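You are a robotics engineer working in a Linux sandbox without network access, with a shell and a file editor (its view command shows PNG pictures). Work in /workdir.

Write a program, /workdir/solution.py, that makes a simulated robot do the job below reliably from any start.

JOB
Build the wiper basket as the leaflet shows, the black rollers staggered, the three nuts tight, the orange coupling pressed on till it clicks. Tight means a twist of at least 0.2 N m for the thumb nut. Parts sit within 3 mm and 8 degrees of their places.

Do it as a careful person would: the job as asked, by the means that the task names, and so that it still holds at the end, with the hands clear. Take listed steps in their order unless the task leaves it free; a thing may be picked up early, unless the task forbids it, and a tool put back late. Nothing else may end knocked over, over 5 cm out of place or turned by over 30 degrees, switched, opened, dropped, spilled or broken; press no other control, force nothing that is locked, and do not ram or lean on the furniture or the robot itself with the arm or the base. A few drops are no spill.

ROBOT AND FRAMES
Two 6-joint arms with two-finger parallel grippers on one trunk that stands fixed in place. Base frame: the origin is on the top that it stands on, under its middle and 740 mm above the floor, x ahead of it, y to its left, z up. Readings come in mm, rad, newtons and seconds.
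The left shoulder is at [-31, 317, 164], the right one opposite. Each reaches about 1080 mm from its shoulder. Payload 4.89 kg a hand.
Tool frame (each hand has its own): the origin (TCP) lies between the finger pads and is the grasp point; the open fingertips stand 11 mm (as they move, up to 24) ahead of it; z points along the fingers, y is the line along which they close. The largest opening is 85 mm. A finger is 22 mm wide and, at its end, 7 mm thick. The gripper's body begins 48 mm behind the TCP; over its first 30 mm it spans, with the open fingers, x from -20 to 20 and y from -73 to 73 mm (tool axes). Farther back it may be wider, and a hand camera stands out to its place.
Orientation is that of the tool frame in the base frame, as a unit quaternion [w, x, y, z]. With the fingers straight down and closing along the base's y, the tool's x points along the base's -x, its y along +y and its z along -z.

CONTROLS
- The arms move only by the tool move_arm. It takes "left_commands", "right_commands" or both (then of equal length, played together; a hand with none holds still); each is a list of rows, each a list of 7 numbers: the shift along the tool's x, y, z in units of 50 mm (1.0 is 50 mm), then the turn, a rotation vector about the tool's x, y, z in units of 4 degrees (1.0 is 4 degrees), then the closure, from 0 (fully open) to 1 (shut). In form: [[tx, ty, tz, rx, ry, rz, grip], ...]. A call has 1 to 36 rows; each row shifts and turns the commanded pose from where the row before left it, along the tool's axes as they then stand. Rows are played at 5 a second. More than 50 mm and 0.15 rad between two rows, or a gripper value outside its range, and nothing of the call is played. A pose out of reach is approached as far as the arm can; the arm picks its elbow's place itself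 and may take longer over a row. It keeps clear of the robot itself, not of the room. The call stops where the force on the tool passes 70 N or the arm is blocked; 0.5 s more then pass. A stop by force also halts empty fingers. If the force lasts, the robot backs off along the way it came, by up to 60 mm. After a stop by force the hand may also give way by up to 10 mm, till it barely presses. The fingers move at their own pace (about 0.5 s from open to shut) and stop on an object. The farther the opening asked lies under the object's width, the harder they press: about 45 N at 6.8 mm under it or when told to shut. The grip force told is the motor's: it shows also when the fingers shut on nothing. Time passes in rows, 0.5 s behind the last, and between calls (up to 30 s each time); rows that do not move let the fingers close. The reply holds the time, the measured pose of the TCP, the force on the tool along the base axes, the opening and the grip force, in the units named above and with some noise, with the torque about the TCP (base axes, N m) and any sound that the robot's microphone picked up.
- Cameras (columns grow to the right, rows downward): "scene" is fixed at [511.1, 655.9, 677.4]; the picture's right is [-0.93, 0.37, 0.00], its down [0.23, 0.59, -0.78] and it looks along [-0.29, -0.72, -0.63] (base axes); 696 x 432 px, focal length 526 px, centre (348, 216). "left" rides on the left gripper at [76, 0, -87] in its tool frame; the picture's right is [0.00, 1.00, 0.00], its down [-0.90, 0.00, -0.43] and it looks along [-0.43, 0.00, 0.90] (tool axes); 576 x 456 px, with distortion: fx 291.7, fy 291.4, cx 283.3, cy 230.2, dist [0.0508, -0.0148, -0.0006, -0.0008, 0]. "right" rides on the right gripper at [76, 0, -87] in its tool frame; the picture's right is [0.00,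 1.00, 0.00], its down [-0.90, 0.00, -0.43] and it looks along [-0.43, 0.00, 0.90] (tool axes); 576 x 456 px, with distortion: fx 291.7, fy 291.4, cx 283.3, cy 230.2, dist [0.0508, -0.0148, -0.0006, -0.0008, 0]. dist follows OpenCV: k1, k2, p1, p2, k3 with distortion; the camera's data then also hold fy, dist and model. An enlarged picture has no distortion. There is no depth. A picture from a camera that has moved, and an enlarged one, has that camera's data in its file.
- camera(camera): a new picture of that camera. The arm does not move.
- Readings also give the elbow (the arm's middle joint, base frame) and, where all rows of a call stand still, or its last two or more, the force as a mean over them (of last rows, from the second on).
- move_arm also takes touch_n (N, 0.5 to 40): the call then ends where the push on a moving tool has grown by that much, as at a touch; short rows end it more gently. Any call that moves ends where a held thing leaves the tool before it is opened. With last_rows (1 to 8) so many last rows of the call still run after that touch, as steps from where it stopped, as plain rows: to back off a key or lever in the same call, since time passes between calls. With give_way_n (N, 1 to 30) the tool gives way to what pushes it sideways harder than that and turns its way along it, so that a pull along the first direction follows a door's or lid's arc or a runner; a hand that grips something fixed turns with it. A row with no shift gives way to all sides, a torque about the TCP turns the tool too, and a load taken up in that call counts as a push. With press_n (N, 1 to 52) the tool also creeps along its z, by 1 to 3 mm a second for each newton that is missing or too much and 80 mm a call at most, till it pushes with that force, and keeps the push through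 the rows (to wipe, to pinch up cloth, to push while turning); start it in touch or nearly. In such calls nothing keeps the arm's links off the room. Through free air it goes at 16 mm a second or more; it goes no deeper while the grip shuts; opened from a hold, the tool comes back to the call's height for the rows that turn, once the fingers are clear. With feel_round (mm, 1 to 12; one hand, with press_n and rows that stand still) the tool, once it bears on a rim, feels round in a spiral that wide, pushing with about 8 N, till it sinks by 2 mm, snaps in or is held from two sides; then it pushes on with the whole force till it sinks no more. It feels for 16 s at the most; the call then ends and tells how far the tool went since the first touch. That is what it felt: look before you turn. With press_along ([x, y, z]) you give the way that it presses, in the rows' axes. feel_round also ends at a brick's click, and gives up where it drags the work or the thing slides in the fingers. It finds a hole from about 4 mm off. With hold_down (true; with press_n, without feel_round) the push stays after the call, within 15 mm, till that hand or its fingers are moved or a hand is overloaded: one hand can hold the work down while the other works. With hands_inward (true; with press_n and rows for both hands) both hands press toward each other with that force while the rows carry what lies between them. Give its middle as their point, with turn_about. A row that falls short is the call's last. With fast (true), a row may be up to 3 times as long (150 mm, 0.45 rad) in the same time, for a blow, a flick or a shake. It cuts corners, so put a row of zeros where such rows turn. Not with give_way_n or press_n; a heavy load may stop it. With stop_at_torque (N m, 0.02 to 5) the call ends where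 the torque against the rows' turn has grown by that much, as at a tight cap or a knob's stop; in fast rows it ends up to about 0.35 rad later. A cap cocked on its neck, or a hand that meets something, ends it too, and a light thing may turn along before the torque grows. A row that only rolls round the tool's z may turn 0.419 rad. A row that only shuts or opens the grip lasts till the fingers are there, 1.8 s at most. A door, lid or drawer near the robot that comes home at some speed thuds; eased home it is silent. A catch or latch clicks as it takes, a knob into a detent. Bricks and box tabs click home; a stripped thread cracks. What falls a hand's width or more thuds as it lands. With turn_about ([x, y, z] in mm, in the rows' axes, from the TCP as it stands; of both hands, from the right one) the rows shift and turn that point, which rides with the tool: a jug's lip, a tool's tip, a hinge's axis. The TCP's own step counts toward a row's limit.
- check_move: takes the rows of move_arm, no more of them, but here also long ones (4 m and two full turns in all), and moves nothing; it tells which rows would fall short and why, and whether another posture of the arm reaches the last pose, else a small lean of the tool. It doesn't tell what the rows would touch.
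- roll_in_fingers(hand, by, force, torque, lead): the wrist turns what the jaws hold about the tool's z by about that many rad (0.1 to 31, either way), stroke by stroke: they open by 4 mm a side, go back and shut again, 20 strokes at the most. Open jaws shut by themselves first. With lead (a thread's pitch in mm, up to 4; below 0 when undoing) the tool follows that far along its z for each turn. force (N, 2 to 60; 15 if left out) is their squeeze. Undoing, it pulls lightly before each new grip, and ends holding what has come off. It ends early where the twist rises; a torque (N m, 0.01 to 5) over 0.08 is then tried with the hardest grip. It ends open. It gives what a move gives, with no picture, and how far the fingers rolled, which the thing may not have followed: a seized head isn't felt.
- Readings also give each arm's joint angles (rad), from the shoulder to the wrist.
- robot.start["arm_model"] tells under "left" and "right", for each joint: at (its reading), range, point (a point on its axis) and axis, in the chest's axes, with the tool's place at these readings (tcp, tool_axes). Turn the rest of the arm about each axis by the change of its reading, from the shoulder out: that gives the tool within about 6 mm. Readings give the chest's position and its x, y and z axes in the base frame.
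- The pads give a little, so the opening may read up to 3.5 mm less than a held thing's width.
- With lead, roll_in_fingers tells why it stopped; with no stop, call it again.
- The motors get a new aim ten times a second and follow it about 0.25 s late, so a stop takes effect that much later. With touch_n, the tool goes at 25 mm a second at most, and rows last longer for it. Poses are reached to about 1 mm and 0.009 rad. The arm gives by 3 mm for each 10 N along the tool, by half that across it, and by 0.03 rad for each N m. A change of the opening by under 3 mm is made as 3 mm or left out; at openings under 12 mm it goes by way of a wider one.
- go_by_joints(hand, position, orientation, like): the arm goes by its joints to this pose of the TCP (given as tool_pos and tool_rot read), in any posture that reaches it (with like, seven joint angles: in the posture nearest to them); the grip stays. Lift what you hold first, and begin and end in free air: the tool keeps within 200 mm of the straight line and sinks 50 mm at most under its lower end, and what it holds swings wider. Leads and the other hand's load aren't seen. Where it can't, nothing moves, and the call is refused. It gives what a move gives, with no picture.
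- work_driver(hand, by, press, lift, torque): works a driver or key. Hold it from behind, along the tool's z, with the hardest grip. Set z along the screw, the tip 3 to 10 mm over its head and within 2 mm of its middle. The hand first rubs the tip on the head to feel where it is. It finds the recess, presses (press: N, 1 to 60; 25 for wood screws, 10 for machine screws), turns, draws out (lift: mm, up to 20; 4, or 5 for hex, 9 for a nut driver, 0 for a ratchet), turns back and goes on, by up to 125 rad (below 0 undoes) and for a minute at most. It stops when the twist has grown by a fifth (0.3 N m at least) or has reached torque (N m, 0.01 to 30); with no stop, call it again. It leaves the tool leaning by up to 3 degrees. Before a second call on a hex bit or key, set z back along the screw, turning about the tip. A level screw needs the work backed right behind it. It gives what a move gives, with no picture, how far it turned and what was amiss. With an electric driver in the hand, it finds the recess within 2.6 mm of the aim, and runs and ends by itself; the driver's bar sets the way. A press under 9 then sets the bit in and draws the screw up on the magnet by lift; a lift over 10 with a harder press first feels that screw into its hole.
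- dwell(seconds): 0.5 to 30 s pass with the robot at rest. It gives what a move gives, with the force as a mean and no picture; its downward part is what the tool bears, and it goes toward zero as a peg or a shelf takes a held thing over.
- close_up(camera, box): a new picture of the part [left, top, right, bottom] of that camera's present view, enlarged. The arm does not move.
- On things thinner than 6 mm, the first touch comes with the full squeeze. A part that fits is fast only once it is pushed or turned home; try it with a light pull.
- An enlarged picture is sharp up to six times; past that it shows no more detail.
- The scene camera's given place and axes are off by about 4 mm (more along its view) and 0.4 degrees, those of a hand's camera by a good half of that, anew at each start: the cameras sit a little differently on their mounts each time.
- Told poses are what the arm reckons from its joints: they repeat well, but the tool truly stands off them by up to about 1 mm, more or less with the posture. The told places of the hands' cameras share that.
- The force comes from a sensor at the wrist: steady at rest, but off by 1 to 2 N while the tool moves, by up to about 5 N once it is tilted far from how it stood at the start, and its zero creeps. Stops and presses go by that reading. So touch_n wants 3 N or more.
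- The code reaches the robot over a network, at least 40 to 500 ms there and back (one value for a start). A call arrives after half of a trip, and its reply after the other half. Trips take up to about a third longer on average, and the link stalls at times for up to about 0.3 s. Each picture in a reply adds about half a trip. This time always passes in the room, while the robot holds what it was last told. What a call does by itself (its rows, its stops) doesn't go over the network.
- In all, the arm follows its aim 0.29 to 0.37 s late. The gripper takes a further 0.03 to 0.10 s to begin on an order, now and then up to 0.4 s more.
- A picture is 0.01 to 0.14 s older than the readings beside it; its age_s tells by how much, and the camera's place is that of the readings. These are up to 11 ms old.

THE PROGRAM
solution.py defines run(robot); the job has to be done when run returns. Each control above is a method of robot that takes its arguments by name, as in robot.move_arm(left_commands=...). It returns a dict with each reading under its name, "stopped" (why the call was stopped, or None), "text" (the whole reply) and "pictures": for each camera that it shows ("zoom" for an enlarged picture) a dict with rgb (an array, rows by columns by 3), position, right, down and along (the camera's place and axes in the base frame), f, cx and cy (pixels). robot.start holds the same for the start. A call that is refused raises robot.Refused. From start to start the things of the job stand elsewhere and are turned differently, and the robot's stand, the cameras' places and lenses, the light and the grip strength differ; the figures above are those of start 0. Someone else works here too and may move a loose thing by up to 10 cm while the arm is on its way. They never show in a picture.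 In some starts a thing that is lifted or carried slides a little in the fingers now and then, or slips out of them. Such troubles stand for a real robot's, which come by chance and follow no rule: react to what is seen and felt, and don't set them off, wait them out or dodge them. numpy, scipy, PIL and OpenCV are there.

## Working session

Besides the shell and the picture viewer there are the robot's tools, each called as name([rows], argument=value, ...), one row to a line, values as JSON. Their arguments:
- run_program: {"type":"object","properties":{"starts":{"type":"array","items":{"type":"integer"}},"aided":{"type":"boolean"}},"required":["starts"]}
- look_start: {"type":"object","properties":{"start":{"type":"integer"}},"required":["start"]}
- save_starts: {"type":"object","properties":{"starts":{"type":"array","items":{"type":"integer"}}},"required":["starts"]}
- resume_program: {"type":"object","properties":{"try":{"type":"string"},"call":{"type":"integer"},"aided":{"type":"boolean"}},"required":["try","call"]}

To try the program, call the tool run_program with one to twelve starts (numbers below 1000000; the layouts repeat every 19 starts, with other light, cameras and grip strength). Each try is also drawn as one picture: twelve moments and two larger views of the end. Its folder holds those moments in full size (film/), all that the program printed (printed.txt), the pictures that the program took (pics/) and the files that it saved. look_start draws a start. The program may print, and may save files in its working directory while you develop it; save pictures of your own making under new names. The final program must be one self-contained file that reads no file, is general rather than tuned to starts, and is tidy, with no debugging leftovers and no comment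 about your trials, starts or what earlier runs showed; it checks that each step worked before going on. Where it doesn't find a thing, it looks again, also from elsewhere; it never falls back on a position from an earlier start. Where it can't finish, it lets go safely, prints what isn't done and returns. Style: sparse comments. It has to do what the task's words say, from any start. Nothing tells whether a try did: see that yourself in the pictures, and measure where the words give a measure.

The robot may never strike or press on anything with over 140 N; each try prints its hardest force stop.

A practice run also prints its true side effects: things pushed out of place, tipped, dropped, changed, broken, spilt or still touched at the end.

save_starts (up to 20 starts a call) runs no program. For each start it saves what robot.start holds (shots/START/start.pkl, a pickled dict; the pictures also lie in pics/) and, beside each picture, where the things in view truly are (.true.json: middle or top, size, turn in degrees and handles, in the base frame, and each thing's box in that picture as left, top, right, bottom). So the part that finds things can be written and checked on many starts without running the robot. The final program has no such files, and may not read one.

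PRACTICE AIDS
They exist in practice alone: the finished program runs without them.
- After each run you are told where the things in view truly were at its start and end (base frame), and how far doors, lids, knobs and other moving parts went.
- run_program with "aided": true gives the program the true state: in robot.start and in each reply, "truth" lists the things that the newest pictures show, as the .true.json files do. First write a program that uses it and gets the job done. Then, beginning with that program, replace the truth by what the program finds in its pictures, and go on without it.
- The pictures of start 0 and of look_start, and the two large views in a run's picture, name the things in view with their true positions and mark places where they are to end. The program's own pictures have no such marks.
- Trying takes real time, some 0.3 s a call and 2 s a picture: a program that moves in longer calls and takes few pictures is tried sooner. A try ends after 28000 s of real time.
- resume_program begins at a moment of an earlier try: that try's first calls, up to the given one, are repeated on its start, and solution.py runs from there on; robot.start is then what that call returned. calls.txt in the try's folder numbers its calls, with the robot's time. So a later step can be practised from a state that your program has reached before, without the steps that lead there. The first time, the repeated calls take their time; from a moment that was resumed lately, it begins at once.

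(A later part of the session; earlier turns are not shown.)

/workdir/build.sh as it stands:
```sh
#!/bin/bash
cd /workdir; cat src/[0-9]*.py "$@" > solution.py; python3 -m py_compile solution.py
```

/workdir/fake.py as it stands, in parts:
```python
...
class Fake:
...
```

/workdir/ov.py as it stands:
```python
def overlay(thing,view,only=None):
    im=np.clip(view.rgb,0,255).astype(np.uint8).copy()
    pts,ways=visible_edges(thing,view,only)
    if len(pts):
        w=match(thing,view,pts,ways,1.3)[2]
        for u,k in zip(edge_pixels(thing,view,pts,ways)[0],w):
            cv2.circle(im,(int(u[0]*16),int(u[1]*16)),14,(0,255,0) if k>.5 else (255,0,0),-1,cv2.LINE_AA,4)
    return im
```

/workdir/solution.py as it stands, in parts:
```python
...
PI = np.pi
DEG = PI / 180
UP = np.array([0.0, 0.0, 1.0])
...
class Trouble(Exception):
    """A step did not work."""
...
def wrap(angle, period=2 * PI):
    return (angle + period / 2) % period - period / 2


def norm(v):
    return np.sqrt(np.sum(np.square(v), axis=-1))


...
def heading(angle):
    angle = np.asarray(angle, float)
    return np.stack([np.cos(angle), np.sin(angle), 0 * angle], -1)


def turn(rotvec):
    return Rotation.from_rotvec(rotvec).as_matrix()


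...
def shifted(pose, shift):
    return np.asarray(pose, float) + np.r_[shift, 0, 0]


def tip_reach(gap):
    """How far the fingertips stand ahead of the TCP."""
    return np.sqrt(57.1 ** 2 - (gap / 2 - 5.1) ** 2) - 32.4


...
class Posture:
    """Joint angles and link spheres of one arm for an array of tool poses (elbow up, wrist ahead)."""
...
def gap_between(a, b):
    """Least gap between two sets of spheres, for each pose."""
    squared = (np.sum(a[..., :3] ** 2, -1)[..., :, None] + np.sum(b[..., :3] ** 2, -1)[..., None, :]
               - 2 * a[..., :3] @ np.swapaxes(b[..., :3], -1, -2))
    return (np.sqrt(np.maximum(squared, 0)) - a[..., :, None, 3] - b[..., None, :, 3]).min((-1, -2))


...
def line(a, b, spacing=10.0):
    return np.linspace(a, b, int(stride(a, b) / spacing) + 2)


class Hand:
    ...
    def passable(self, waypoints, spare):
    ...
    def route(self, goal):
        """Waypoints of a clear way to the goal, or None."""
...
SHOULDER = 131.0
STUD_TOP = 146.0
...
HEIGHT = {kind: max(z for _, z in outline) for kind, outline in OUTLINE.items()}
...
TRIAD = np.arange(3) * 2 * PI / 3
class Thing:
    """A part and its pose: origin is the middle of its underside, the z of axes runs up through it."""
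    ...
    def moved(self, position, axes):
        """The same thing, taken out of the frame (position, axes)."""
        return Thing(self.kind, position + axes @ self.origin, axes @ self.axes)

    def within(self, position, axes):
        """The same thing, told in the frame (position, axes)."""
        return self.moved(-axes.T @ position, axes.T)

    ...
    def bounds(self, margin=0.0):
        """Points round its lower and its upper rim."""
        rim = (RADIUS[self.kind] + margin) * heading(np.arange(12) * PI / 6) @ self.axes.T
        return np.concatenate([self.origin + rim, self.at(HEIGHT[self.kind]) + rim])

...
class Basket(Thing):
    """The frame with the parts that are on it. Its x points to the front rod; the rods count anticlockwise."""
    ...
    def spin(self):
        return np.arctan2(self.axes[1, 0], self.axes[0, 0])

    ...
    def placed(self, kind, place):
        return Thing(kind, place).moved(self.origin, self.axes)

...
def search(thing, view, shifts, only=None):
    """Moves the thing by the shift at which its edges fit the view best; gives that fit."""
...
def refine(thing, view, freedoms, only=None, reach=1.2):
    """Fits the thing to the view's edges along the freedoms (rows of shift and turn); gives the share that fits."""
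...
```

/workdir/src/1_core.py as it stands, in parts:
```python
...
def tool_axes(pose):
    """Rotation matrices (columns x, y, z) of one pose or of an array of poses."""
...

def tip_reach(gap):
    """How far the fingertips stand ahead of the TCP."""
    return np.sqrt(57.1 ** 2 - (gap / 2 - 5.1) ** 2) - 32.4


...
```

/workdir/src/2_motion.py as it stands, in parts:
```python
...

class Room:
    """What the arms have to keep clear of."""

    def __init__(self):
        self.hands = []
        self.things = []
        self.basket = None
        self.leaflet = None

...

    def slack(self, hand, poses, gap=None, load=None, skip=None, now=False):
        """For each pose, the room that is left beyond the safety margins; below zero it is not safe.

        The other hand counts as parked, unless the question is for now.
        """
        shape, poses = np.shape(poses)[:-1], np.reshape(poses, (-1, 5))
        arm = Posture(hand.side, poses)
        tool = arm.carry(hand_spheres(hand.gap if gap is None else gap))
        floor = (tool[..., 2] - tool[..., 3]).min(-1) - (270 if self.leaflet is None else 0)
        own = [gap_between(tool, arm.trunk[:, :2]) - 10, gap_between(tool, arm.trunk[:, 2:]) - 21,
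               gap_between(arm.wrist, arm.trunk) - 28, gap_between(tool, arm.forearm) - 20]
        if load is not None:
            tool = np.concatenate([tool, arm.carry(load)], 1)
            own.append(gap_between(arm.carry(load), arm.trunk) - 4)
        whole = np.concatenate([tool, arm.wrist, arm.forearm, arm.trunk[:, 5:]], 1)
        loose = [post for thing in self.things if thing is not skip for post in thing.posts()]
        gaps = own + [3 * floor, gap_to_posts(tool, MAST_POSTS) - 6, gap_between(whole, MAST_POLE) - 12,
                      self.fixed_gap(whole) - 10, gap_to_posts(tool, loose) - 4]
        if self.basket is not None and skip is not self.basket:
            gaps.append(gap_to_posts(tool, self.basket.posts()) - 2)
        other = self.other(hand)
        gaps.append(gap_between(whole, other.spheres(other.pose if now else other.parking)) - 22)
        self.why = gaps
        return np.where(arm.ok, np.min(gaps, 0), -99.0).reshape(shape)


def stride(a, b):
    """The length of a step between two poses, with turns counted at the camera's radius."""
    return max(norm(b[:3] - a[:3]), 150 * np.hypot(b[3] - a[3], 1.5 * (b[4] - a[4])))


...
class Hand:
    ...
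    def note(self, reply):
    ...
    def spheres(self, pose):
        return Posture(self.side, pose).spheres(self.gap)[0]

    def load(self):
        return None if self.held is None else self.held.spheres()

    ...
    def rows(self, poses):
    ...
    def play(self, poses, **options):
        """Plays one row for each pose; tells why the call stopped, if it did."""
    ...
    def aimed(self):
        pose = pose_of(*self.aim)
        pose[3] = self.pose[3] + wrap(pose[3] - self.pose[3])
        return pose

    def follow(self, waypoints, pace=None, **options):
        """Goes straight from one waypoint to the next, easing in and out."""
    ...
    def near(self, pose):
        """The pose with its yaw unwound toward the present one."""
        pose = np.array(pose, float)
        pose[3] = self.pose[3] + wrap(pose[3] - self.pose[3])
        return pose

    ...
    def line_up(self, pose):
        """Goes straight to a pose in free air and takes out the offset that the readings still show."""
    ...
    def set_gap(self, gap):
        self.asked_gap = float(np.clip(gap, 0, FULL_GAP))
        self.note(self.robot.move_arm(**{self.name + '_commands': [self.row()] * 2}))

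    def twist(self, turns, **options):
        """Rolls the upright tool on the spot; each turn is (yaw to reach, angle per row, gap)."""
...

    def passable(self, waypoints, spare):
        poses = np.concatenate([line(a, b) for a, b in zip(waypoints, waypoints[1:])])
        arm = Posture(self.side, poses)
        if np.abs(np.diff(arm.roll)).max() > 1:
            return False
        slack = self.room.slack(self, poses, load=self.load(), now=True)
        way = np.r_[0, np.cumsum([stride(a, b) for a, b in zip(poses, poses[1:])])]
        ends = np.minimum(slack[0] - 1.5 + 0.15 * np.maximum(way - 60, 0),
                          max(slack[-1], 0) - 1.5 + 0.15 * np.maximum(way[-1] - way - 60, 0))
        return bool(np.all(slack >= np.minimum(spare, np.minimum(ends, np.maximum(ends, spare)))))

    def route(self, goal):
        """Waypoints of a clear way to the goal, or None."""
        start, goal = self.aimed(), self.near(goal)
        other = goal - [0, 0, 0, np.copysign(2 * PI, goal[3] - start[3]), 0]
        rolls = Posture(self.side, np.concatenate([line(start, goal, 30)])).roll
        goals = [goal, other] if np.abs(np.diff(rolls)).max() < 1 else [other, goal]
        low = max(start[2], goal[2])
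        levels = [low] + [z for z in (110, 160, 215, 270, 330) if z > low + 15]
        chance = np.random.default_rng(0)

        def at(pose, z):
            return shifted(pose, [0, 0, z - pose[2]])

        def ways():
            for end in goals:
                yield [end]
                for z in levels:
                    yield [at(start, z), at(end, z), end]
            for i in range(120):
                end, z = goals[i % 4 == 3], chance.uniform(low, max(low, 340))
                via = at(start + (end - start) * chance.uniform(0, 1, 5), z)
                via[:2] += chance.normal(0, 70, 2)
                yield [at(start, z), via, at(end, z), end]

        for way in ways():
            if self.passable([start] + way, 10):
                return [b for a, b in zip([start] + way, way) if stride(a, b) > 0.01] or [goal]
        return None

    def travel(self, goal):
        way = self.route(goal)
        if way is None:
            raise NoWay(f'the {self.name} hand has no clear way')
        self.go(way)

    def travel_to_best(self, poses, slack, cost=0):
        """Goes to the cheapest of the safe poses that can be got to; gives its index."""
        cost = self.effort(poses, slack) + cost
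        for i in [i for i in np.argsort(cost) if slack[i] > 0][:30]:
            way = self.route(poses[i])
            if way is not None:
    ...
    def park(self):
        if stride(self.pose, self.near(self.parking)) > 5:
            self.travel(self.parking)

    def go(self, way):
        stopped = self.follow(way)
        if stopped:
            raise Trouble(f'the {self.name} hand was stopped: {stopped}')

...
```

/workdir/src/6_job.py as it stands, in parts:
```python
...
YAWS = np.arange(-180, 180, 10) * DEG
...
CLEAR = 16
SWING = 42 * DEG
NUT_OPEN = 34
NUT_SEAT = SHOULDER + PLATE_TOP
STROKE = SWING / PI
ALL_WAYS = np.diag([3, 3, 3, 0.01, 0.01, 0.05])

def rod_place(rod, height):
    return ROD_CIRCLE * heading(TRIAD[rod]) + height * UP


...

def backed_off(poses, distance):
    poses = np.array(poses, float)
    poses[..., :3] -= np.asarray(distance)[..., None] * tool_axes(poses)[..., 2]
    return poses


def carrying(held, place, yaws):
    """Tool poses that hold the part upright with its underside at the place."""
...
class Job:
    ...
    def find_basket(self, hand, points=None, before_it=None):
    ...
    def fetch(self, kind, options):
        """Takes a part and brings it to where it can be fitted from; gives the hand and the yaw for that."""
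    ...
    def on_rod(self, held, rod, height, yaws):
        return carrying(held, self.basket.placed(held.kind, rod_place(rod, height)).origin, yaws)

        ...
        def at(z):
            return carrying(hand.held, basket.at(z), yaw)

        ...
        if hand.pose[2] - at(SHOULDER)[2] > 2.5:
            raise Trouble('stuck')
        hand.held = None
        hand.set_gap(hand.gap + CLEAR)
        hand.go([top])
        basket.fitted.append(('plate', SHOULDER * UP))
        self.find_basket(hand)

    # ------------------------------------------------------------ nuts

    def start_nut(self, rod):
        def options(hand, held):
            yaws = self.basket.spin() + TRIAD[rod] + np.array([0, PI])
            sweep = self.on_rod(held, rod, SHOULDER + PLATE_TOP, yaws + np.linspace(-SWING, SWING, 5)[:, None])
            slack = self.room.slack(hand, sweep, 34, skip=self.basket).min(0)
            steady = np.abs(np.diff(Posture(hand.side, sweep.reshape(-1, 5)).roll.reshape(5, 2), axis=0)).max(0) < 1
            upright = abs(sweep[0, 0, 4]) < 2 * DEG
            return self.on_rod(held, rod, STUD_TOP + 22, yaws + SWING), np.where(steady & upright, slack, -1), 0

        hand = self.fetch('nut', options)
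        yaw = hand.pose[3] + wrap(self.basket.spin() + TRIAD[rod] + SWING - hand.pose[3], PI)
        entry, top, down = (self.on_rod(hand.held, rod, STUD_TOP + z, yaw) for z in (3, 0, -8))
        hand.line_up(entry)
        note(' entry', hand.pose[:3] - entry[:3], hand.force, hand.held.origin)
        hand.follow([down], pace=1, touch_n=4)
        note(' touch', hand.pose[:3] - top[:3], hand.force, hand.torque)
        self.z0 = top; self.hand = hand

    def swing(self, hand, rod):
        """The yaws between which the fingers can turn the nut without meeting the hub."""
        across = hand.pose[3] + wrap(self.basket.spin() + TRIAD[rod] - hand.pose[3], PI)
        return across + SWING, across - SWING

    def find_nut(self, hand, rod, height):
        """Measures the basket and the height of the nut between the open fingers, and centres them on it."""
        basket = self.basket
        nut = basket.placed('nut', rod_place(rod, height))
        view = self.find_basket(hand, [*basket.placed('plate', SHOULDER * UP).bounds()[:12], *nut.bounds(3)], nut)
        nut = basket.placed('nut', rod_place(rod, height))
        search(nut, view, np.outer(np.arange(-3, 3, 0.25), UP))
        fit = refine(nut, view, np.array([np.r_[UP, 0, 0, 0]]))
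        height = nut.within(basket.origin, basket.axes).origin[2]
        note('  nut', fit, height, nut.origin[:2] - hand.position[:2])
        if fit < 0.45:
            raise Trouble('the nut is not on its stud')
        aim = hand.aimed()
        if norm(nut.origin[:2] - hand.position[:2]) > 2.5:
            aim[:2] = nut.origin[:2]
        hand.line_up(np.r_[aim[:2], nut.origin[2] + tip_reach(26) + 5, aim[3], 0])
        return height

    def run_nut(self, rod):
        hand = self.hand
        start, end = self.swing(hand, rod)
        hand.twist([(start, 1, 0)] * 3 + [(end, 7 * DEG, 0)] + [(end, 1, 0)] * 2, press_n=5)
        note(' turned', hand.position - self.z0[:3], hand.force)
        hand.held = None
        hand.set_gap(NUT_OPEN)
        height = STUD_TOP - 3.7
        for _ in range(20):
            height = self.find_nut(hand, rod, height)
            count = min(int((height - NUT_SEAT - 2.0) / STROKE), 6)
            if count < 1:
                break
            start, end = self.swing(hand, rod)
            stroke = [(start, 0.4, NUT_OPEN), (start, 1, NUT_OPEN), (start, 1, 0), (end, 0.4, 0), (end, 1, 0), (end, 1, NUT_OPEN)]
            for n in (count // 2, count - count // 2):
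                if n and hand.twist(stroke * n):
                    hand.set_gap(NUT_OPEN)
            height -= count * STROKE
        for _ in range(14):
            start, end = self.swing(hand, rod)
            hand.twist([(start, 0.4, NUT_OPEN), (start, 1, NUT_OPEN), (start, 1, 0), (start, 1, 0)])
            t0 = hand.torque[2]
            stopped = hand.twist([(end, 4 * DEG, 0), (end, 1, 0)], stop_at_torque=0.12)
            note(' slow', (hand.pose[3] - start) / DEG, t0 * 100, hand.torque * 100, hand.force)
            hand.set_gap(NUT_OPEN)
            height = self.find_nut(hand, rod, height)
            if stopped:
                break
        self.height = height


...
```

```bash
cd /workdir
cat fake.py; ls shots/3 shots/3/pics; python3 -c "
import json;d=json.load(open('shots/3/pics/000_scene.true.json'));print(type(d));print(str(d)[:700])"
```

```text
import pickle,numpy as np
from scipy.spatial.transform import Rotation
class Fake:
    Refused=type('Refused',(Exception,),{})
    def __init__(s,k):
        s.start=pickle.load(open(f'shots/{k}/start.pkl','rb')); s.r=dict(s.start); s.n=0; s.t=0
        s.P={h:(np.array(s.r[h+'_tool_pos']),Rotation.from_quat(np.roll(s.r[h+'_tool_rot'],-1)).as_matrix()) for h in('left','right')}
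    def move_arm(s,**k):
        s.r=dict(s.r); s.n+=1
        for h in('left','right'):
            rows=k.get(h+'_commands')
            if not rows: continue
            assert len(rows)<=36; s.t+=len(rows)*.2+.8
            p,R=s.P[h]
            for w in rows:
                w=np.array(w); assert np.linalg.norm(w[:3])<=1 and np.linalg.norm(w[3:6])*np.pi/45<=(.419 if np.abs(w[:5]).max()<1e-6 else .15) and 0<=w[6]<=1,w
                p=p+R@w[:3]*50; R=R@Rotation.from_rotvec(w[3:6]*np.pi/45).as_matrix()
            s.P[h]=p,R; s.r[h+'_tool_pos']=list(p); s.r[h+'_tool_rot']=list(np.roll(Rotation.from_matrix(R).as_quat(),1)); s.r[h+'_finger_gap']=85*(1-rows[-1][6])
        return s.r
    def camera(s,**k): return s.start
shots/3:
pics
start.pkl

shots/3/pics:
000_left.json
000_left.png
000_left.true.json
000_right.json
000_right.png
000_right.true.json
000_scene.json
000_scene.png
000_scene.true.json
<class 'dict'>
{'time_s': 0.0, 'things': [{'name': 'wiper frame', 'centre': [132.0, 94.0, 73.0], 'size': [98.0, 98.0, 146.0], 'yaw': 119.0, 'tilt': 0, 'foot_top_z': [0.0, 146.0], 'box': [329, 169, 382, 256]}, {'name': 'short roller', 'centre': [155.0, -198.0, 13.0], 'size': [26.0, 25.0, 25.0], 'yaw': 113.0, 'tilt': 0, 'foot_top_z': [0.0, 25.0], 'box': [252, 345, 270, 366]}, {'name': 'long roller', 'centre': [60.0, -159.0, 23.0], 'size': [26.0, 25.0, 45.0], 'yaw': 119.0, 'tilt': 0, 'foot_top_z': [0.0, 45.0], 'box': [224, 291, 243, 317]}, {'name': 'long roller', 'centre': [106.0, -54.0, 23.0], 'size': [26.0, 25.0, 45.0], 'yaw': 109.0, 'tilt': 0, 'foot_top_z': [0.0, 45.0], 'box': [286, 262, 302, 288]}, {'name
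```

```bash
cd /workdir && python3 - <<'E'
s=open('src/6_job.py').read()
a=s.index("    # ------------------------------------------------------------ nuts")
s=s[:a]+'''    # ------------------------------------------------------------ nuts

    def sweeps(self, rod):
        """The two sets of tool poses through which a hand can turn this rod's nut without meeting the hub."""
        poses = np.zeros((2, 5, 5))
        poses[..., :3] = self.basket.placed('nut', rod_place(rod, NUT_SEAT + NUT_GRIP)).origin
        poses[..., 3] = self.basket.spin() + TRIAD[rod] + np.array([[0], [PI]]) + np.linspace(SWING, -SWING, 5)
        return poses

    def braces(self, worker, rod, sweep):
        """Ways for the other hand to hold another rod's rollers from the side: grasps, poses before them, slack."""
        hand = self.room.other(worker)
        grasps = backed_off([[*self.basket.placed('nut', rod_place(other, height)).origin,
                              self.basket.spin() + TRIAD[other] + aside * DEG, tilt * DEG]
                             for other in range(3) if other != rod for height in (50, 80)
                             for aside in range(-60, 61, 15) for tilt in (40, 53, 66)], 8)
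        hovers = backed_off(grasps, 55)
        slack = self.room.slack(hand, np.linspace(grasps, hovers, 3), 26 + CLEAR, beside=sweep).min(0)
        return grasps, hovers, slack

    def fit_nut(self, rod):
        def room_to_turn(hand):
            slack = self.room.slack(hand, self.sweeps(rod), NUT_OPEN, skip=self.basket).min(1)
            for i, sweep in enumerate(self.sweeps(rod)):
                steady = np.abs(np.diff(Posture(hand.side, sweep).roll)).max() < 1
                slack[i] = min(slack[i], self.braces(hand, rod, sweep)[2].max()) if steady and slack[i] > 0 else -1
            return slack

        def options(hand, held):
            poses = self.on_rod(held, rod, STUD_TOP + 22, self.sweeps(rod)[:, 0, 3])
            return poses, np.where(np.abs(poses[:, 4]) < 2 * DEG, slacks[hand], -1), 0

        slacks = {hand: room_to_turn(hand) for hand in self.hands}
        note('slacks', *slacks.values())
        hand = self.fetch('nut', options)
        start, end = self.swing(hand, rod, SWING)
        entry, top, down = (self.on_rod(hand.held, rod, STUD_TOP + z, start) for z in (3, 0, -8))
        hand.line_up(entry)
        note(' entry', hand.pose[:3] - entry[:3], hand.force, hand.held.origin)
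        hand.follow([down], pace=1, touch_n=4)
        note(' touch', hand.pose[:3] - top[:3], hand.force, hand.torque)
        hand.twist([(start, 1, 0)] * 3 + [(end, 7 * DEG, 0)] + [(end, 1, 0)] * 2, press_n=5)
        note(' turned', hand.position - top[:3], hand.force)
        hand.held = None
        hand.set_gap(NUT_OPEN)
        self.working = hand, rod, STUD_TOP - 3.7

    def swing(self, hand, rod, ahead=0.0):
        """The yaws between which the hand turns the nut."""
        across = hand.pose[3] - ahead
        across += wrap(self.basket.spin() + TRIAD[rod] - across, PI)
        return across + SWING, across - SWING

    def find_nut(self, hand, rod, height, play=2.5):
        """Measures the basket and the height of the nut between the open fingers, and follows it."""
        basket = self.basket
        nut = basket.placed('nut', rod_place(rod, height))
        view = self.find_basket(hand, [*basket.placed('plate', SHOULDER * UP).bounds()[:12], *nut.bounds(3)], nut)
        nut = basket.placed('nut', rod_place(rod, height))
        search(nut, view, np.outer(np.arange(-3, 3, 0.25), UP))
        fit = refine(nut, view, np.array([np.r_[UP, 0, 0, 0]]))
        height = nut.within(basket.origin, basket.axes).origin[2]
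        note('  nut', fit, height, nut.origin[:2] - hand.position[:2])
        if fit < 0.4:
            raise Trouble('the nut is not on its stud')
        aim = hand.aimed()
        if norm(nut.origin[:2] - hand.position[:2]) > play:
            aim[:2] = nut.origin[:2]
        hand.line_up(np.r_[aim[:2], nut.origin[2] + NUT_GRIP, aim[3], 0])
        return height

    def brace(self, worker, rod):
        """Has the other hand hold the frame, which would else turn along with the nut; gives its way back."""
        hand = self.room.other(worker)
        sweep = min(self.sweeps(rod), key=lambda sweep: abs(wrap(sweep[2, 3] - worker.pose[3])))
        grasps, hovers, slack = self.braces(worker, rod, sweep)
        hand.asked_gap = 26 + CLEAR
        i = hand.travel_to_best(hovers, slack)
        grasp, hover = hand.near(grasps[i]), hand.near(hovers[i])
        note('brace', hand.name, grasp[:3], grasp[3:] / DEG, slack[i])
        hand.line_up(hover + 0.3 * (grasp - hover))
        if hand.follow([grasp], pace=6, touch_n=7):
            raise Trouble('touched')
        hand.set_gap(0)
        note(' gap', hand.gap, hand.force)
        return hover

    def run_nut(self):
        hand, rod, height = self.working
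        height = self.find_nut(hand, rod, height)
        self.way_back = self.brace(hand, rod)
        for i in range(20):
            height = self.find_nut(hand, rod, height, 2.5 if i else 1.0)
            count = min(int((height - NUT_SEAT - 1.0) / STROKE), 6)
            start, end = self.swing(hand, rod)
            stroke = [(start, 0.4, NUT_OPEN), (start, 1, NUT_OPEN), (start, 1, 0), (end, 0.4, 0), (end, 1, 0), (end, 1, NUT_OPEN)]
            if count < 1:
                break
            for n in (count // 2, count - count // 2):
                if n and hand.twist(stroke * n, stop_at_torque=0.15):
                    hand.set_gap(NUT_OPEN)
                    break
                height -= n * STROKE
        self.working = hand, rod, height

    def tighten(self):
        hand, rod, height = self.working
        for _ in range(10):
            start, end = self.swing(hand, rod)
            hand.twist([(start, 0.4, NUT_OPEN), (start, 1, NUT_OPEN), (start, 1, 0), (start, 1, 0)])
            t0 = hand.torque[2]
            stopped = hand.twist([(end, 4 * DEG, 0), (end, 1, 0)], stop_at_torque=0.3)
            note(' slow', (hand.pose[3] - start) / DEG, t0 * 100, hand.torque * 100, hand.force, hand.gap)
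            hand.set_gap(NUT_OPEN)
            if stopped:
                break
        self.find_nut(hand, rod, height)
        hand.go([shifted(hand.aimed(), 30 * UP)])
        helper = self.room.other(hand)
        helper.set_gap(26 + CLEAR)
        helper.go([self.way_back])
        self.basket.fitted.append(('nut', rod_place(rod, NUT_SEAT)))
        self.find_basket(hand)

    # ------------------------------------------------------------ coupling

    def fit_coupling(self):
        basket, room = self.basket, self.room

        def options(hand, held):
            above, down = (carrying(held, basket.at(z), YAWS) for z in (STUB_TOP + 20, HUB_TOP))
            return above, room.slack(hand, [above, down], 25 + CLEAR).min(0), 0

        hand = self.fetch('coupling', options)
        yaw = hand.aimed()[3]
        top, entry, down = (carrying(hand.held, basket.at(z), yaw) for z in (STUB_TOP + 20, STUB_TOP + 4, HUB_TOP - 3))
        hand.line_up(entry)
        note(' entry', hand.pose[:3] - entry[:3], hand.force)
        hand.follow([down], pace=1, touch_n=5)
        note(' down', hand.held.moved(hand.position, hand.axes).origin - basket.at(HUB_TOP), hand.force)
        hand.held = None
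        hand.set_gap(hand.gap + CLEAR)
        hand.go([top])
        basket.fitted.append(('coupling', HUB_TOP * UP))
        self.working = hand

    def press_coupling(self):
        hand, basket, room = self.working, self.basket, self.room
        self.find_basket(hand)
        seated = basket.at(HUB_TOP + HEIGHT['coupling'] + tip_reach(0))
        poses = np.array([[*seated, yaw, 0] for yaw in YAWS])
        above = backed_off(poses, 25)
        i = hand.travel_to_best(above, room.slack(hand, [poses, above], skip=basket).min(0))
        hand.set_gap(0)
        pose = hand.near(poses[i])
        hand.line_up(shifted(pose, 14 * UP))
        hand.follow([shifted(pose, -3 * UP)], pace=1, touch_n=4)
        note(' touch', hand.position - seated, hand.force)
        for _ in range(12):
            hand.play([shifted(hand.aimed(), -z * UP) for z in (1, 2, 2, 2)])
            note(' push', hand.position - seated, hand.force)
            if hand.force[2] > 38:
                break
        hand.go([shifted(pose, 25 * UP)])
        hand.set_gap(60)
        self.find_basket(hand)
        for hand in self.hands:
            hand.park()


STEPS = [('prepare',)] + [('fit_roller', 'short roller' if rod == layer else 'long roller', rod)
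                          for layer in range(3) for rod in range(3)] + [('fit_plate',)]
for rod in (1, 0, 2):
    STEPS += [('fit_nut', rod), ('run_nut',), ('tighten',)]
STEPS += [('fit_coupling',), ('press_coupling',)]
'''
s=s.replace("STROKE = SWING / PI\n","NUT_GRIP = tip_reach(26) + 5\nHUB_TOP = SHOULDER + 28\nSTUB_TOP = SHOULDER + 40\nSTROKE = SWING / PI\n")
open('src/6_job.py','w').write(s)
s=open('src/2_motion.py').read()
s=s.replace("skip=None, now=False):","skip=None, beside=None):")
s=s.replace("The other hand counts as parked, unless the question is for now.","beside holds the poses of the other hand, which otherwise counts as parked.")
s=s.replace("        gaps.append(gap_between(whole, other.spheres(other.pose if now else other.parking)) - 22)\n",
"        gaps += [gap_between(whole, other.spheres(pose)) - 22 for pose in ([other.parking] if beside is None else beside)]\n")
s=s.replace("load=self.load(), now=True)","load=self.load(), beside=[self.room.other(self).pose])")
open('src/2_motion.py','w').write(s)
E
cat > tplan.py <<'E'
# offline: planning only, vision stubbed by the truth
import sys,json,glob,time,io,traceback
from multiprocessing import Pool
exec(open('/workdir/solution.py').read().split('\nimport pickle, os')[0]); 
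from fake import Fake
KIND={'wiper frame':'frame','short roller':'short roller','long roller':'long roller','top plate':'plate','thumb nut':'nut','drive coupling':'coupling'}
def truth(k):
    T={}
    for f in glob.glob(f'shots/{k}/pics/*.true.json')+glob.glob(f'runs/007_start{k}/pics/*.true.json'):
        for t in json.load(open(f))['things']: T[t['name'],tuple(t['centre'])]=t
    return list(T.values())
def setup(k):
    job=Job(Fake(k)); T=truth(k)
    for t in T:
        c=np.array(t['centre']); 
        if t['name']=='leaflet':
            b=(t['yaw']+90)*DEG; job.room.leaflet=np.r_[(c-96*heading(b))[:2],b,625 if c[0]>0 else -290]
        elif t['name']=='wiper frame': job.basket=job.room.basket=Basket(c*[1,1,0]); job.basket.axes=turn((t['yaw']-90)*DEG*UP)
        elif t['name'] in KIND: job.room.things.append(Thing(KIND[t['name']],c*[1,1,0],turn((t['yaw']-90)*DEG*UP)))
    if job.room.leaflet is None: job.room.leaflet=np.r_[-100,0,PI,-290] 
    return job
E
./build.sh; cat > t1.py <<'E'
exec(open('tplan.py').read())
def one(k):
    job=setup(k); b=job.basket; out=f'{k:2d} n{len(job.room.things)} {b.origin[:2]} '
    job.room.things=[t for t in job.room.things if t.kind in('nut','coupling')]
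    for rod in range(3):
        for l in range(3): b.fitted.append(('long roller',rod_place(rod,14+35*l)))
    b.fitted.append(('plate',SHOULDER*UP)); t=time.time()
    for rod in range(3):
        out+=' |'
        for h in job.hands:
            for sw in job.sweeps(rod):
                s=job.room.slack(h,sw,NUT_OPEN,skip=b).min(); steady=np.abs(np.diff(Posture(h.side,sw).roll)).max()<1
                out+=f' {h.name[0]}{s:.0f}/{job.braces(h,rod,sw)[2].max():.0f}' if s>0 and steady else ' -'
    return out+f' {time.time()-t:.1f}s'
for o in Pool(4).map(one,range(19)): print(o)
E
nproc; python3 t1.py
```

```text
2
 0 n14 [124. -42.]  | - l62/-16 r44/5 r44/5 | l34/5 - - r34/5 | l7/5 l30/5 r19/5 - 2.0s
 1 n14 [148.  20.]  | l12/5 l32/5 r12/5 r32/5 | - l62/5 r62/5 r62/5 | l62/5 l62/5 - r62/5 2.1s
 2 n12 [208.  20.]  | l62/5 - r62/5 r62/5 | - l62/-10 r62/5 - | l62/5 l62/5 - r62/-1 2.1s
 3 n12 [132.  94.]  | l40/5 l40/5 - r21/4 | l50/5 - - - | - l49/5 r49/5 - 1.4s
 4 n14 [139.  19.]  | - l49/-20 r51/5 r51/5 | l49/5 - - r49/5 | l9/5 l30/5 r9/5 - 1.3s
 5 n12 [198.  41.]  | l62/5 l62/5 r56/5 r62/5 | - l62/-9 r62/5 r62/5 | l62/5 l62/5 - r62/-5 2.2s
 6 n14 [217.  -1.]  | l62/5 l62/5 r62/5 r62/5 | - l62/-8 r62/5 r62/5 | l62/5 l62/5 - r62/-7 2.6s
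 7 n14 [131. -16.]  | l8/5 l27/5 r8/5 - | - l62/-21 r62/5 r62/5 | l37/5 - - r37/5 1.9s
 8 n13 [208.  19.]  | l62/5 l62/5 r62/5 r62/5 | - l62/-8 r62/5 r62/5 | l62/5 l62/5 - r62/-8 2.2s
 9 n13 [151.   7.]  | l14/5 l32/5 r14/5 r32/5 | - l62/-0 r62/5 r62/5 | l62/5 l62/5 - r62/5 2.1s
10 n14 [164.  -7.]  | - l47/-14 r41/5 r41/5 | l49/5 - - r59/5 | l39/5 l44/5 r39/5 - 1.9s
11 n14 [112.  10.]  | l53/-23 l46/-23 r53/-20 r46/-20 | l21/5 - - r21/5 | - l16/5 r16/5 - 1.8s
12 n13 [194.  29.]  | l62/5 - r45/5 r62/5 | - l62/-10 r62/5 - | l62/5 l62/5 - r62/0 1.8s
13 n14 [127. -25.]  | - l58/-17 r47/-4 r47/-4 | l32/5 - - r32/5 | l22/5 l31/5 r26/5 - 1.7s
14 n13 [222.  41.]  | l62/5 - r52/5 r62/5 | - l62/-9 r62/5 - | l62/5 l62/5 - r62/4 1.8s
15 n11 [206. -10.]  | l62/5 l62/5 r62/5 - | - l62/-5 r62/5 r62/5 | l62/5 l62/5 - r62/-10 1.9s
16 n14 [142.  -9.]  | l12/5 - r12/5 r31/5 | - l48/5 r48/5 - | l62/5 l62/5 - r62/-16 1.3s
17 n13 [143.  37.]  | l11/5 l31/5 r11/5 - | - l62/-8 r62/5 r62/5 | l62/5 - - r54/-5 0.8s
18 n11 [144.  -2.]  | l10/5 l31/5 r10/5 r31/5 | - l62/-0 r62/5 r62/5 | l60/5 l60/5 - r60/5 1.2s
```

```bash
cd /workdir && cat > t2.py <<'E'
exec(open('tplan.py').read())
WHY='t-foot t-trunk w-trunk t-fore floor mastposts pole fixed loose basket o1 o2 o3 o4 o5'.split()
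for k in (11,13):
    job=setup(k); b=job.basket
    job.room.things=[t for t in job.room.things if t.kind in('nut','coupling')]
    for rod in range(3):
        for l in range(3): b.fitted.append(('long roller',rod_place(rod,14+35*l)))
    b.fitted.append(('plate',SHOULDER*UP)); rod=0; print(k,b.spin()/DEG,[t.origin[:2] for t in job.room.things])
    for w in job.hands:
      for sw in job.sweeps(rod):
        h=job.room.other(w)
        P=[(other,z,a,t) for other in (1,2) for z in (35,50,80,100) for a in range(-90,91,10) for t in range(20,91,10)]
        g=backed_off([[*b.placed('nut',rod_place(o,z)).origin,b.spin()+TRIAD[o]+a*DEG,t*DEG] for o,z,a,t in P],8)
        s=job.room.slack(h,np.linspace(g,backed_off(g,55),3),42,beside=sw); why=np.array(job.room.why).reshape(-1,3,len(g)).min(1); s=s.min(0)
        print(' worker',w.name,round(wrap(sw[2,3])/DEG),[(P[i],round(s[i]),WHY[why[:,i].argmin()]) for i in np.argsort(-s)[:3]])
E
python3 t2.py
```

```text
11 1.0 [array([155., 124.]), array([248., 190.]), array([203., 303.]), array([ 50., 288.])]
 worker left 1 [((2, 50, 70, 60), -5, 'o4'), ((2, 35, 70, 60), -6, 'floor'), ((2, 80, 70, 70), -8, 'mastposts')]
 worker left -179 [((2, 50, 70, 60), -5, 'o4'), ((2, 35, 70, 60), -6, 'floor'), ((2, 80, 70, 70), -8, 'mastposts')]
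 worker right 1 [((1, 100, -70, 80), -1, 'loose'), ((1, 80, -70, 70), -7, 'o3'), ((1, 80, -80, 80), -10, 'basket')]
 worker right -179 [((1, 100, -70, 80), -1, 'loose'), ((1, 80, -70, 70), -7, 'o3'), ((1, 80, -80, 80), -10, 'basket')]
13 -13.000000000000002 [array([230.,  87.]), array([163., 201.]), array([262., 229.]), array([190., 297.])]
 worker left -13 [((2, 100, -20, 50), -9, 'pole'), ((2, 100, -20, 60), -10, 'pole'), ((2, 80, 80, 80), -10, 'basket')]
 worker left 167 [((2, 100, -20, 50), -9, 'pole'), ((2, 100, -20, 60), -10, 'pole'), ((2, 80, 80, 80), -10, 'basket')]
 worker right -13 [((1, 100, -60, 80), 1, 'mastposts'), ((1, 80, -60, 70), 1, 'o3'), ((1, 50, -60, 60), 0, 'loose')]
 worker right 167 [((1, 100, -60, 80), 1, 'mastposts'), ((1, 80, -60, 70), 1, 'o3'), ((1, 50, -60, 60), 0, 'loose')]
```

```bash
cd /workdir && cat > exp.py <<'E'

def near(self):
    L,R=self.hands; self.room.leaflet=np.r_[356,27,0,625.]
    R.park(); L.park()
    R.asked_gap=34; L.asked_gap=42
    R.travel([260,-20,400,0,0]); R.set_gap(34)
    for tilt,yaw,d in((60,60,[0,0,1]),(45,90,[0,-1,0]),(70,70,[0,-.7,.7])):
        p=np.array([260-54,-20+31+(60 if tilt==45 else 0),400-140,yaw*DEG,tilt*DEG]); L.travel(p); L.set_gap(26)
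        poses=[shifted(L.aimed(),3*i*np.array(d)) for i in range(1,36)]
        g=[gap_between(L.spheres(q),R.spheres(R.pose)) for q in poses]
        r=self.robot.check_move(left_commands=L.rows(poses))
        note(np.array(g[::3]),r['text'][:330])
Job.near=near
STEPS=[('near',)]
E
./build.sh dev.py exp.py
```

```text
(no output)
```

run_program(starts=[2])

```text
start 2: the program ran to its end; ended at 14 s after 4 calls; force stops 0; side effects: none; picture: runs/023_start2/film.png
truly, at the start (base frame, mm): wiper frame middle [208.0, 20.0, 73.0], turned -108.0 degrees; long roller middle [314.0, 300.0, 23.0], turned -93.0 degrees; long roller middle [295.0, 171.0, 23.0], turned -68.0 degrees; long roller middle [216.0, 171.0, 23.0], turned -79.0 degrees; short roller middle [39.0, 268.0, 13.0], turned -110.0 degrees; long roller middle [15.0, 161.0, 23.0], turned -102.0 degrees; long roller middle [152.0, 179.0, 23.0], turned -104.0 degrees; short roller middle [96.0, 53.0, 13.0], turned -85.0 degrees; top plate middle [212.0, -176.0, 20.0], turned -86.0 degrees; thumb nut middle [100.0, -44.0, 8.0], turned -106.0 degrees; thumb nut middle [125.0, -174.0, 8.0], turned -80.0 degrees; thumb nut middle [66.0, -288.0, 8.0], turned -125.0 degrees; drive coupling middle [237.0, -309.0, 16.0], turned -114.0 degrees; leaflet middle [452.0, 27.0, 133.0], turned -90.0 degrees
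truly, at the end (base frame, mm): wiper frame middle [208.0, 20.0, 73.0], turned -108.0 degrees; short roller middle [108.0, 277.0, 13.0], turned -71.0 degrees; long roller middle [314.0, 300.0, 23.0], turned -93.0 degrees; long roller middle [295.0, 171.0, 23.0], turned -68.0 degrees; long roller middle [216.0, 171.0, 23.0], turned -79.0 degrees; short roller middle [39.0, 268.0, 13.0], turned -110.0 degrees; long roller middle [204.0, 328.0, 23.0], turned -72.0 degrees; long roller middle [15.0, 161.0, 23.0], turned -102.0 degrees; long roller middle [152.0, 179.0, 23.0], turned -104.0 degrees; short roller middle [96.0, 53.0, 13.0], turned -85.0 degrees; top plate middle [212.0, -176.0, 20.0], turned -86.0 degrees; thumb nut middle [100.0, -44.0, 8.0], turned -106.0 degrees; thumb nut middle [125.0, -174.0, 8.0], turned -80.0 degrees; thumb nut middle [66.0, -288.0, 8.0], turned -125.0 degrees; drive coupling middle [237.0, -309.0, 16.0], turned -114.0 degrees; leaflet middle [452.0, 27.0, 133.0], turned -90.0 degrees
                                       ~~~~~~~~^^^
  File "solution.py", line 405, in travel
    raise NoWay(f'the {self.name} hand has no clear way')
<run_path>.NoWay: the left hand has no clear way
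```

```bash
cd /workdir && cut -c1-520 runs/023_start2/log.txt
```

```text
0 === step 0 last move call 0
14 FAILED Traceback (most recent call last):
  File "solution.py", line 1487, in run
    getattr(job,name)(*a)
    ~~~~~~~~~~~~~~~~~^^^^
  File "solution.py", line 1497, in near
    p=np.array([260-54,-20+31+(60 if tilt==45 else 0),400-140,yaw*DEG,tilt*DEG]); L.travel(p); L.set_gap(26)
                                                                                  ~~~~~~~~^^^
  File "solution.py", line 405, in travel
    raise NoWay(f'the {self.name} hand has no clear way')
<run_path>.NoWay: the left hand has no clear way
```

```bash
cd /workdir && sed -i 's/yaw\*DEG,tilt\*DEG\]); L.travel/yaw*DEG,tilt*DEG]); p=shifted(p,-40*np.array(d)); L.travel/' exp.py && ./build.sh dev.py exp.py && python3 - <<'E'
exec(open('solution.py').read().split('\nimport pickle, os')[0]); from fake import Fake
Fake.check_move=lambda s,**k:{'text':''}
note=print
exec(open('exp.py').read()); np.set_printoptions(precision=0,suppress=True)
Job(Fake(2)).near()
E
```

```text
Traceback (most recent call last):
  File "<stdin>", line 5, in <module>
  File "<string>", line 8, in near
  File "<string>", line 405, in travel
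NoWay: the left hand has no clear way
```

```bash
cd /workdir && cat > exp.py <<'E'

def near(self):
    L,R=self.hands; self.room.leaflet=np.r_[400,27,0,625.]
    R.park(); L.park()
    R.asked_gap=34; L.asked_gap=42
    R.travel([230,-20,340,0,0]); R.set_gap(34)
    for tilt,yaw,d in((60,60,[0,0,1]),(45,90,[0,-1,0]),(70,70,[0,-.7,.7])):
        p=np.array([230-54,-20+31+(60 if tilt==45 else 0),340-140,yaw*DEG,tilt*DEG]); p=shifted(p,-40*np.array(d))
        try: L.travel(p)
        except NoWay: note('no way',self.room.slack(L,p,beside=[R.pose]),np.ravel(self.room.why)); continue
        L.set_gap(26)
        poses=[shifted(L.aimed(),3*i*np.array(d)) for i in range(1,36)]
        g=[gap_between(L.spheres(q),R.spheres(R.pose)) for q in poses]
        r=self.robot.check_move(left_commands=L.rows(poses))
        note(np.array(g[::3]),r['text'][:330])
Job.near=near
STEPS=[('near',)]
E
./build.sh dev.py exp.py && python3 - <<'E'
exec(open('solution.py').read().split('\nimport pickle, os')[0]); from fake import Fake
Fake.check_move=lambda s,**k:{'text':''}
note=print
exec(open('exp.py').read()); np.set_printoptions(precision=0,suppress=True)
Job(Fake(2)).near()
E
```

```text
no way 55.152917305222246 [254. 136.  71.  90. 357.  63. 104. 160.  inf  55.]
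[117. 110. 104.  97.  91.  83.  76.  69.  62.  56.  50.  44.] 
[104.  95.  86.  78.  69.  61.  52.  44.  36.  28.  21.  14.] 
```

```bash
cd /workdir && python3 - <<'E'
s=open('src/2_motion.py').read()
s=s.replace('''                for z in levels:
                    yield [at(start, z), at(end, z), end]
            for i in range(120):
                end, z = goals[i % 4 == 3], chance.uniform(low, max(low, 340))
                via = at(start + (end - start) * chance.uniform(0, 1, 5), z)
                via[:2] += chance.normal(0, 70, 2)
                yield [at(start, z), via, at(end, z), end]
''','''                for z in levels:
                    yield [at(start, z), at(end, z), end]
            for i in range(160):
                end, z = goals[i % 4 == 3], chance.uniform(low, max(low, 340))
                first, last = (backed_off(pose, chance.uniform(0, 120) * np.sin(abs(pose[4]))) for pose in (start, end))
                via = at(start + (end - start) * chance.uniform(0, 1, 5), z)
                via[:2] += chance.normal(0, 70, 2)
                yield [first, at(first, z)] + [via] * (i > 20) + [at(last, z), last, end]
''')
open('src/2_motion.py','w').write(s)
s=open('src/6_job.py').read()
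f='''def backed_off(poses, distance):
    poses = np.array(poses, float)
    poses[..., :3] -= np.asarray(distance)[..., None] * tool_axes(poses)[..., 2]
    return poses


'''
s=s.replace(f,''); open('src/6_job.py','w').write(s)
s=open('src/1_core.py').read()
s=s.replace('def tip_reach(gap):',f+'def tip_reach(gap):'); open('src/1_core.py','w').write(s)
E
sed -i 's/340-140/340-(112 if tilt>45 else 140)/' exp.py; ./build.sh dev.py exp.py && python3 - <<'E'
exec(open('solution.py').read().split('\nimport pickle, os')[0]); from fake import Fake
Fake.check_move=lambda s,**k:{'text':''}
note=print
exec(open('exp.py').read()); np.set_printoptions(precision=0,suppress=True)
Job(Fake(2)).near()
E
```

```text
no way 34.176214002736174 [261. 142.  85.  90. 441.  83. 110. 154.  inf  34.]
[117. 110. 104.  97.  91.  83.  76.  69.  62.  56.  50.  44.] 
[88. 80. 72. 64. 55. 48. 40. 32. 25. 19. 14.  8.] 
```

```bash
cd /workdir && python3 - <<'E'
exec(open('solution.py').read().split('\nimport pickle, os')[0]); from fake import Fake
np.set_printoptions(precision=1,suppress=True,linewidth=200)
j=Job(Fake(2)); L,R=j.hands; j.room.leaflet=np.r_[400,27,0,625.]
R.park(); L.park(); R.travel([230,-20,340,0,0]); R.set_gap(34)
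e=L.near([176,11,188,60*DEG,60*DEG]); s=L.aimed(); last=backed_off(e,100); print(s,e,last)
for way in ([s,np.r_[last[:2],330,last[3:]],last,e],):
    P=np.concatenate([line(a,b,40) for a,b in zip(way,way[1:])]); sl=j.room.slack(L,P,beside=[R.pose]); print(sl,Posture(1,P).roll,np.array(j.room.why).argmin(0))
E
```

```text
[300.  440.  330.    3.1  -0. ] [176.  11. 188.   1.   1.] [219.3  86.  238.    1.    1. ]
[ 39.3  24.7  15.2  -0.4 -99.  -99.  -99.   83.3  85.2  52.9  12.8  12.8  27.4  43.5  66.4  66.4  53.1  42.7  34.2] [-0.7 -0.9 -1.1 -1.3 -1.6 -1.8 -2.  -2.  -2.1 -2.2 -2.3 -2.3 -2.3 -2.3 -2.3 -2.3 -2.2 -2.1 -1.9] [6 6 6 6 6 6 6 3 3 9 9 9 9 9 9 9 9 9 9]
```

```bash
cd /workdir && python3 - <<'E'
exec(open('solution.py').read().split('\nimport pickle, os')[0]); from fake import Fake
np.set_printoptions(precision=1,suppress=True,linewidth=200)
j=Job(Fake(2)); L,R=j.hands; j.room.leaflet=np.r_[400,27,0,625.]
R.park(); L.park(); R.travel([230,-20,340,0,0]); R.set_gap(34)
e=L.near([176,11,188,60*DEG,60*DEG]); s=L.aimed(); last=backed_off(e,100); print(s,e,last)
for way in ([s,np.r_[280,200,330,2,0.],np.r_[last[:2],330,last[3:]],last,e],):
    P=np.concatenate([line(a,b,40) for a,b in zip(way,way[1:])]); sl=j.room.slack(L,P,beside=[R.pose]); print(sl,Posture(1,P).roll,np.array(j.room.why).argmin(0)); print(L.passable(way,10))
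print(L.route(e))
E
grep -n "first, last" solution.py
```

```text
[300.  440.  330.    3.1  -0. ] [176.  11. 188.   1.   1.] [219.3  86.  238.    1.    1. ]
[39.3 60.6 62.3 62.3 62.3 62.3 62.3 62.3 62.3 66.7 65.8 61.2 57.7 53.5 34.7 12.8 12.8 27.4 43.5 66.4 66.4 53.1 42.7 34.2] [-0.7 -0.7 -0.7 -0.7 -0.7 -0.7 -0.8 -0.8 -0.8 -1.  -1.2 -1.4 -1.6 -1.9 -2.1 -2.3 -2.3 -2.3 -2.3 -2.3 -2.3 -2.2 -2.1 -1.9] [6 6 3 3 3 3 3 3 3 3 9 9 9 9 9 9 9 9 9 9 9 9 9 9]
True
None
399:                first, last = (backed_off(pose, chance.uniform(0, 120) * np.sin(abs(pose[4]))) for pose in (start, end))
```

```bash
cd /workdir && python3 - <<'E'
s=open('src/2_motion.py').read()
a=s.index("    def route(self, goal):"); b=s.index("    def travel(self, goal):")
s=s[:a]+'''    def route(self, goal):
        """Waypoints of a clear way to the goal, or None."""
        start, goal = self.aimed(), self.near(goal)
        other = goal - [0, 0, 0, np.copysign(2 * PI, goal[3] - start[3]), 0]
        rolls = Posture(self.side, line(start, goal, 30)).roll
        ends = [goal, other] if np.abs(np.diff(rolls)).max() < 1 else [other, goal]
        low = max(start[2], goal[2])
        for end in ends:
            for z in [low] + [z for z in (110, 160, 215, 270, 330) if z > low + 15]:
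                way = [start] + [shifted(pose, (z - pose[2]) * UP) for pose in (start, end)] + [end]
                if self.passable(way):
                    return self.shortened(way)
        return self.detour(start, ends)

    def shortened(self, way):
        """The waypoints after the first that cannot be skipped."""
        if len(way) == 1:
            return []
        i = next((i for i in range(len(way) - 1, 1, -1) if self.passable([way[0], way[i]])), 1)
        return [way[i]] + self.shortened(way[i:])

    def detour(self, start, ends):
        """Grows trees of clear ways from the start and from the ends until they meet."""
        chance = np.random.default_rng(0)
        trees = [[[start]], [[end] for end in ends]]
        lower = np.minimum(np.min([start] + ends, 0), [150, 0, 0, 99, 0]) - [60, 60, 0, 0.5, 0.2]
        upper = np.maximum(np.max([start] + ends, 0), [300, 0, 340, -99, 0]) + [60, 60, 0, 0.5, 0.2]
        lower[2] = 110
        for i in range(500):
            target = chance.uniform(lower, upper)
            way = min(trees[i % 2], key=lambda way: stride(way[-1], target))
            step = way[-1] + (target - way[-1]) * min(1, chance.uniform(40, 160) / stride(way[-1], target))
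            if i < 12:
                step = backed_off(way[-1], chance.uniform(30, 100))
            if self.slack(step) > SPARE and self.passable([way[-1], step][::1 - 2 * (i % 2)]):
                trees[i % 2].append(way + [step])
                rest = min(trees[1 - i % 2], key=lambda way: stride(way[-1], step))
                way = (way + [step] + rest[::-1])[::1 - 2 * (i % 2)]
                if self.passable(way):
                    return self.shortened(way)
        return None

'''+s[b:]
a=s.index("    def passable(self, waypoints, spare):"); b=s.index("    def route(self, goal):")
s=s[:a]+'''    def slack(self, poses):
        return self.room.slack(self, poses, load=self.load(), beside=[self.room.other(self).pose])

    def passable(self, waypoints):
        """Whether the way has room to spare; near its ends it may be as narrow as they are."""
        poses = np.concatenate([line(a, b) for a, b in zip(waypoints, waypoints[1:])])
        arm = Posture(self.side, poses)
        if np.abs(np.diff(arm.roll)).max() > 1:
            return False
        slack = self.slack(poses)
        way = np.r_[0, np.cumsum([stride(a, b) for a, b in zip(poses, poses[1:])])]
        ends = np.minimum(slack[0] - 1.5 + 0.15 * np.maximum(way - 60, 0),
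                          max(slack[-1], 0) - 1.5 + 0.15 * np.maximum(way[-1] - way - 60, 0))
        return bool(np.all(slack >= np.minimum(SPARE, ends)))

'''+s[b:]
s=s.replace("class Room:","SPARE = 10\n\n\nclass Room:")
open('src/2_motion.py','w').write(s)
E
./build.sh dev.py exp.py && time python3 - <<'E'
exec(open('solution.py').read().split('\nimport pickle, os')[0]); from fake import Fake
Fake.check_move=lambda s,**k:{'text':''}
note=print
exec(open('exp.py').read()); np.set_printoptions(precision=0,suppress=True)
Job(Fake(2)).near()
E
```

```text
[54. 49. 44. 40. 36. 33. 28. 23. 18. 15.  8.  2.] 
[117. 110. 104.  97.  91.  83.  76.  69.  62.  56.  50.  44.] 
[88. 80. 72. 64. 55. 48. 40. 32. 25. 19. 14.  8.] 
real	0m0.856s
user	0m0.963s
sys	0m0.090s
```

```bash
cd /workdir && sed -i 's/3\*i\*np.array(d)/(3.5 if tilt==60 else 6 if tilt==45 else 4)*i*np.array(d)/' exp.py; ./build.sh dev.py exp.py
```

```text
(no output)
```

run_program(starts=[2])

```text
start 2: the program ran to its end; ended at 31 s after 13 calls; force stops 0; side effects: none; picture: runs/024_start2/film.png
truly, at the start (base frame, mm): wiper frame middle [208.0, 20.0, 73.0], turned -108.0 degrees; long roller middle [314.0, 300.0, 23.0], turned -93.0 degrees; long roller middle [295.0, 171.0, 23.0], turned -68.0 degrees; long roller middle [216.0, 171.0, 23.0], turned -79.0 degrees; short roller middle [39.0, 268.0, 13.0], turned -110.0 degrees; long roller middle [15.0, 161.0, 23.0], turned -102.0 degrees; long roller middle [152.0, 179.0, 23.0], turned -104.0 degrees; short roller middle [96.0, 53.0, 13.0], turned -85.0 degrees; top plate middle [212.0, -176.0, 20.0], turned -86.0 degrees; thumb nut middle [100.0, -44.0, 8.0], turned -106.0 degrees; thumb nut middle [125.0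, -174.0, 8.0], turned -80.0 degrees; thumb nut middle [66.0, -288.0, 8.0], turned -125.0 degrees; drive coupling middle [237.0, -309.0, 16.0], turned -114.0 degrees; leaflet middle [452.0, 27.0, 133.0], turned -90.0 degrees
truly, at the end (base frame, mm): wiper frame middle [208.0, 20.0, 73.0], turned -108.0 degrees; long roller middle [314.0, 300.0, 23.0], turned -93.0 degrees; long roller middle [295.0, 171.0, 23.0], turned -68.0 degrees; long roller middle [216.0, 171.0, 23.0], turned -79.0 degrees; long roller middle [204.0, 328.0, 23.0], turned -72.0 degrees; long roller middle [15.0, 161.0, 23.0], turned -102.0 degrees; long roller middle [152.0, 179.0, 23.0], turned -104.0 degrees; short roller middle [96.0, 53.0, 13.0], turned -85.0 degrees; top plate middle [212.0, -176.0, 20.0], turned -86.0 degrees; thumb nut middle [100.0, -44.0, 8.0], turned -106.0 degrees; thumb nut middle [125.0, -174.0, 8.0], turned -80.0 degrees; thumb nut middle [66.0, -288.0, 8.0], turned -125.0 degrees; drive coupling middle [237.0, -309.0, 16.0], turned -114.0 degrees; leaflet middle [452.0, 27.0, 133.0], turned -90.0 degrees
```

```bash
cd /workdir && cut -c1-520 runs/024_start2/log.txt
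```

```text
0 === step 0 last move call 0
22 [53.2 46.8 41.4 36.6 32.5 28.0 21.6 16.6 11.6 3.6 -1.5 -7.8] every row is in reach
26 [114.3 100.6 87.4 72.9 59.3 46.9 37.3 29.6 25.0 19.9 9.9 3.1] every row is in reach
30 [86.9 75.8 64.7 53.8 43.2 33.2 23.8 15.8 8.5 -0.9 -12.2 -21.6] every row is in reach
```

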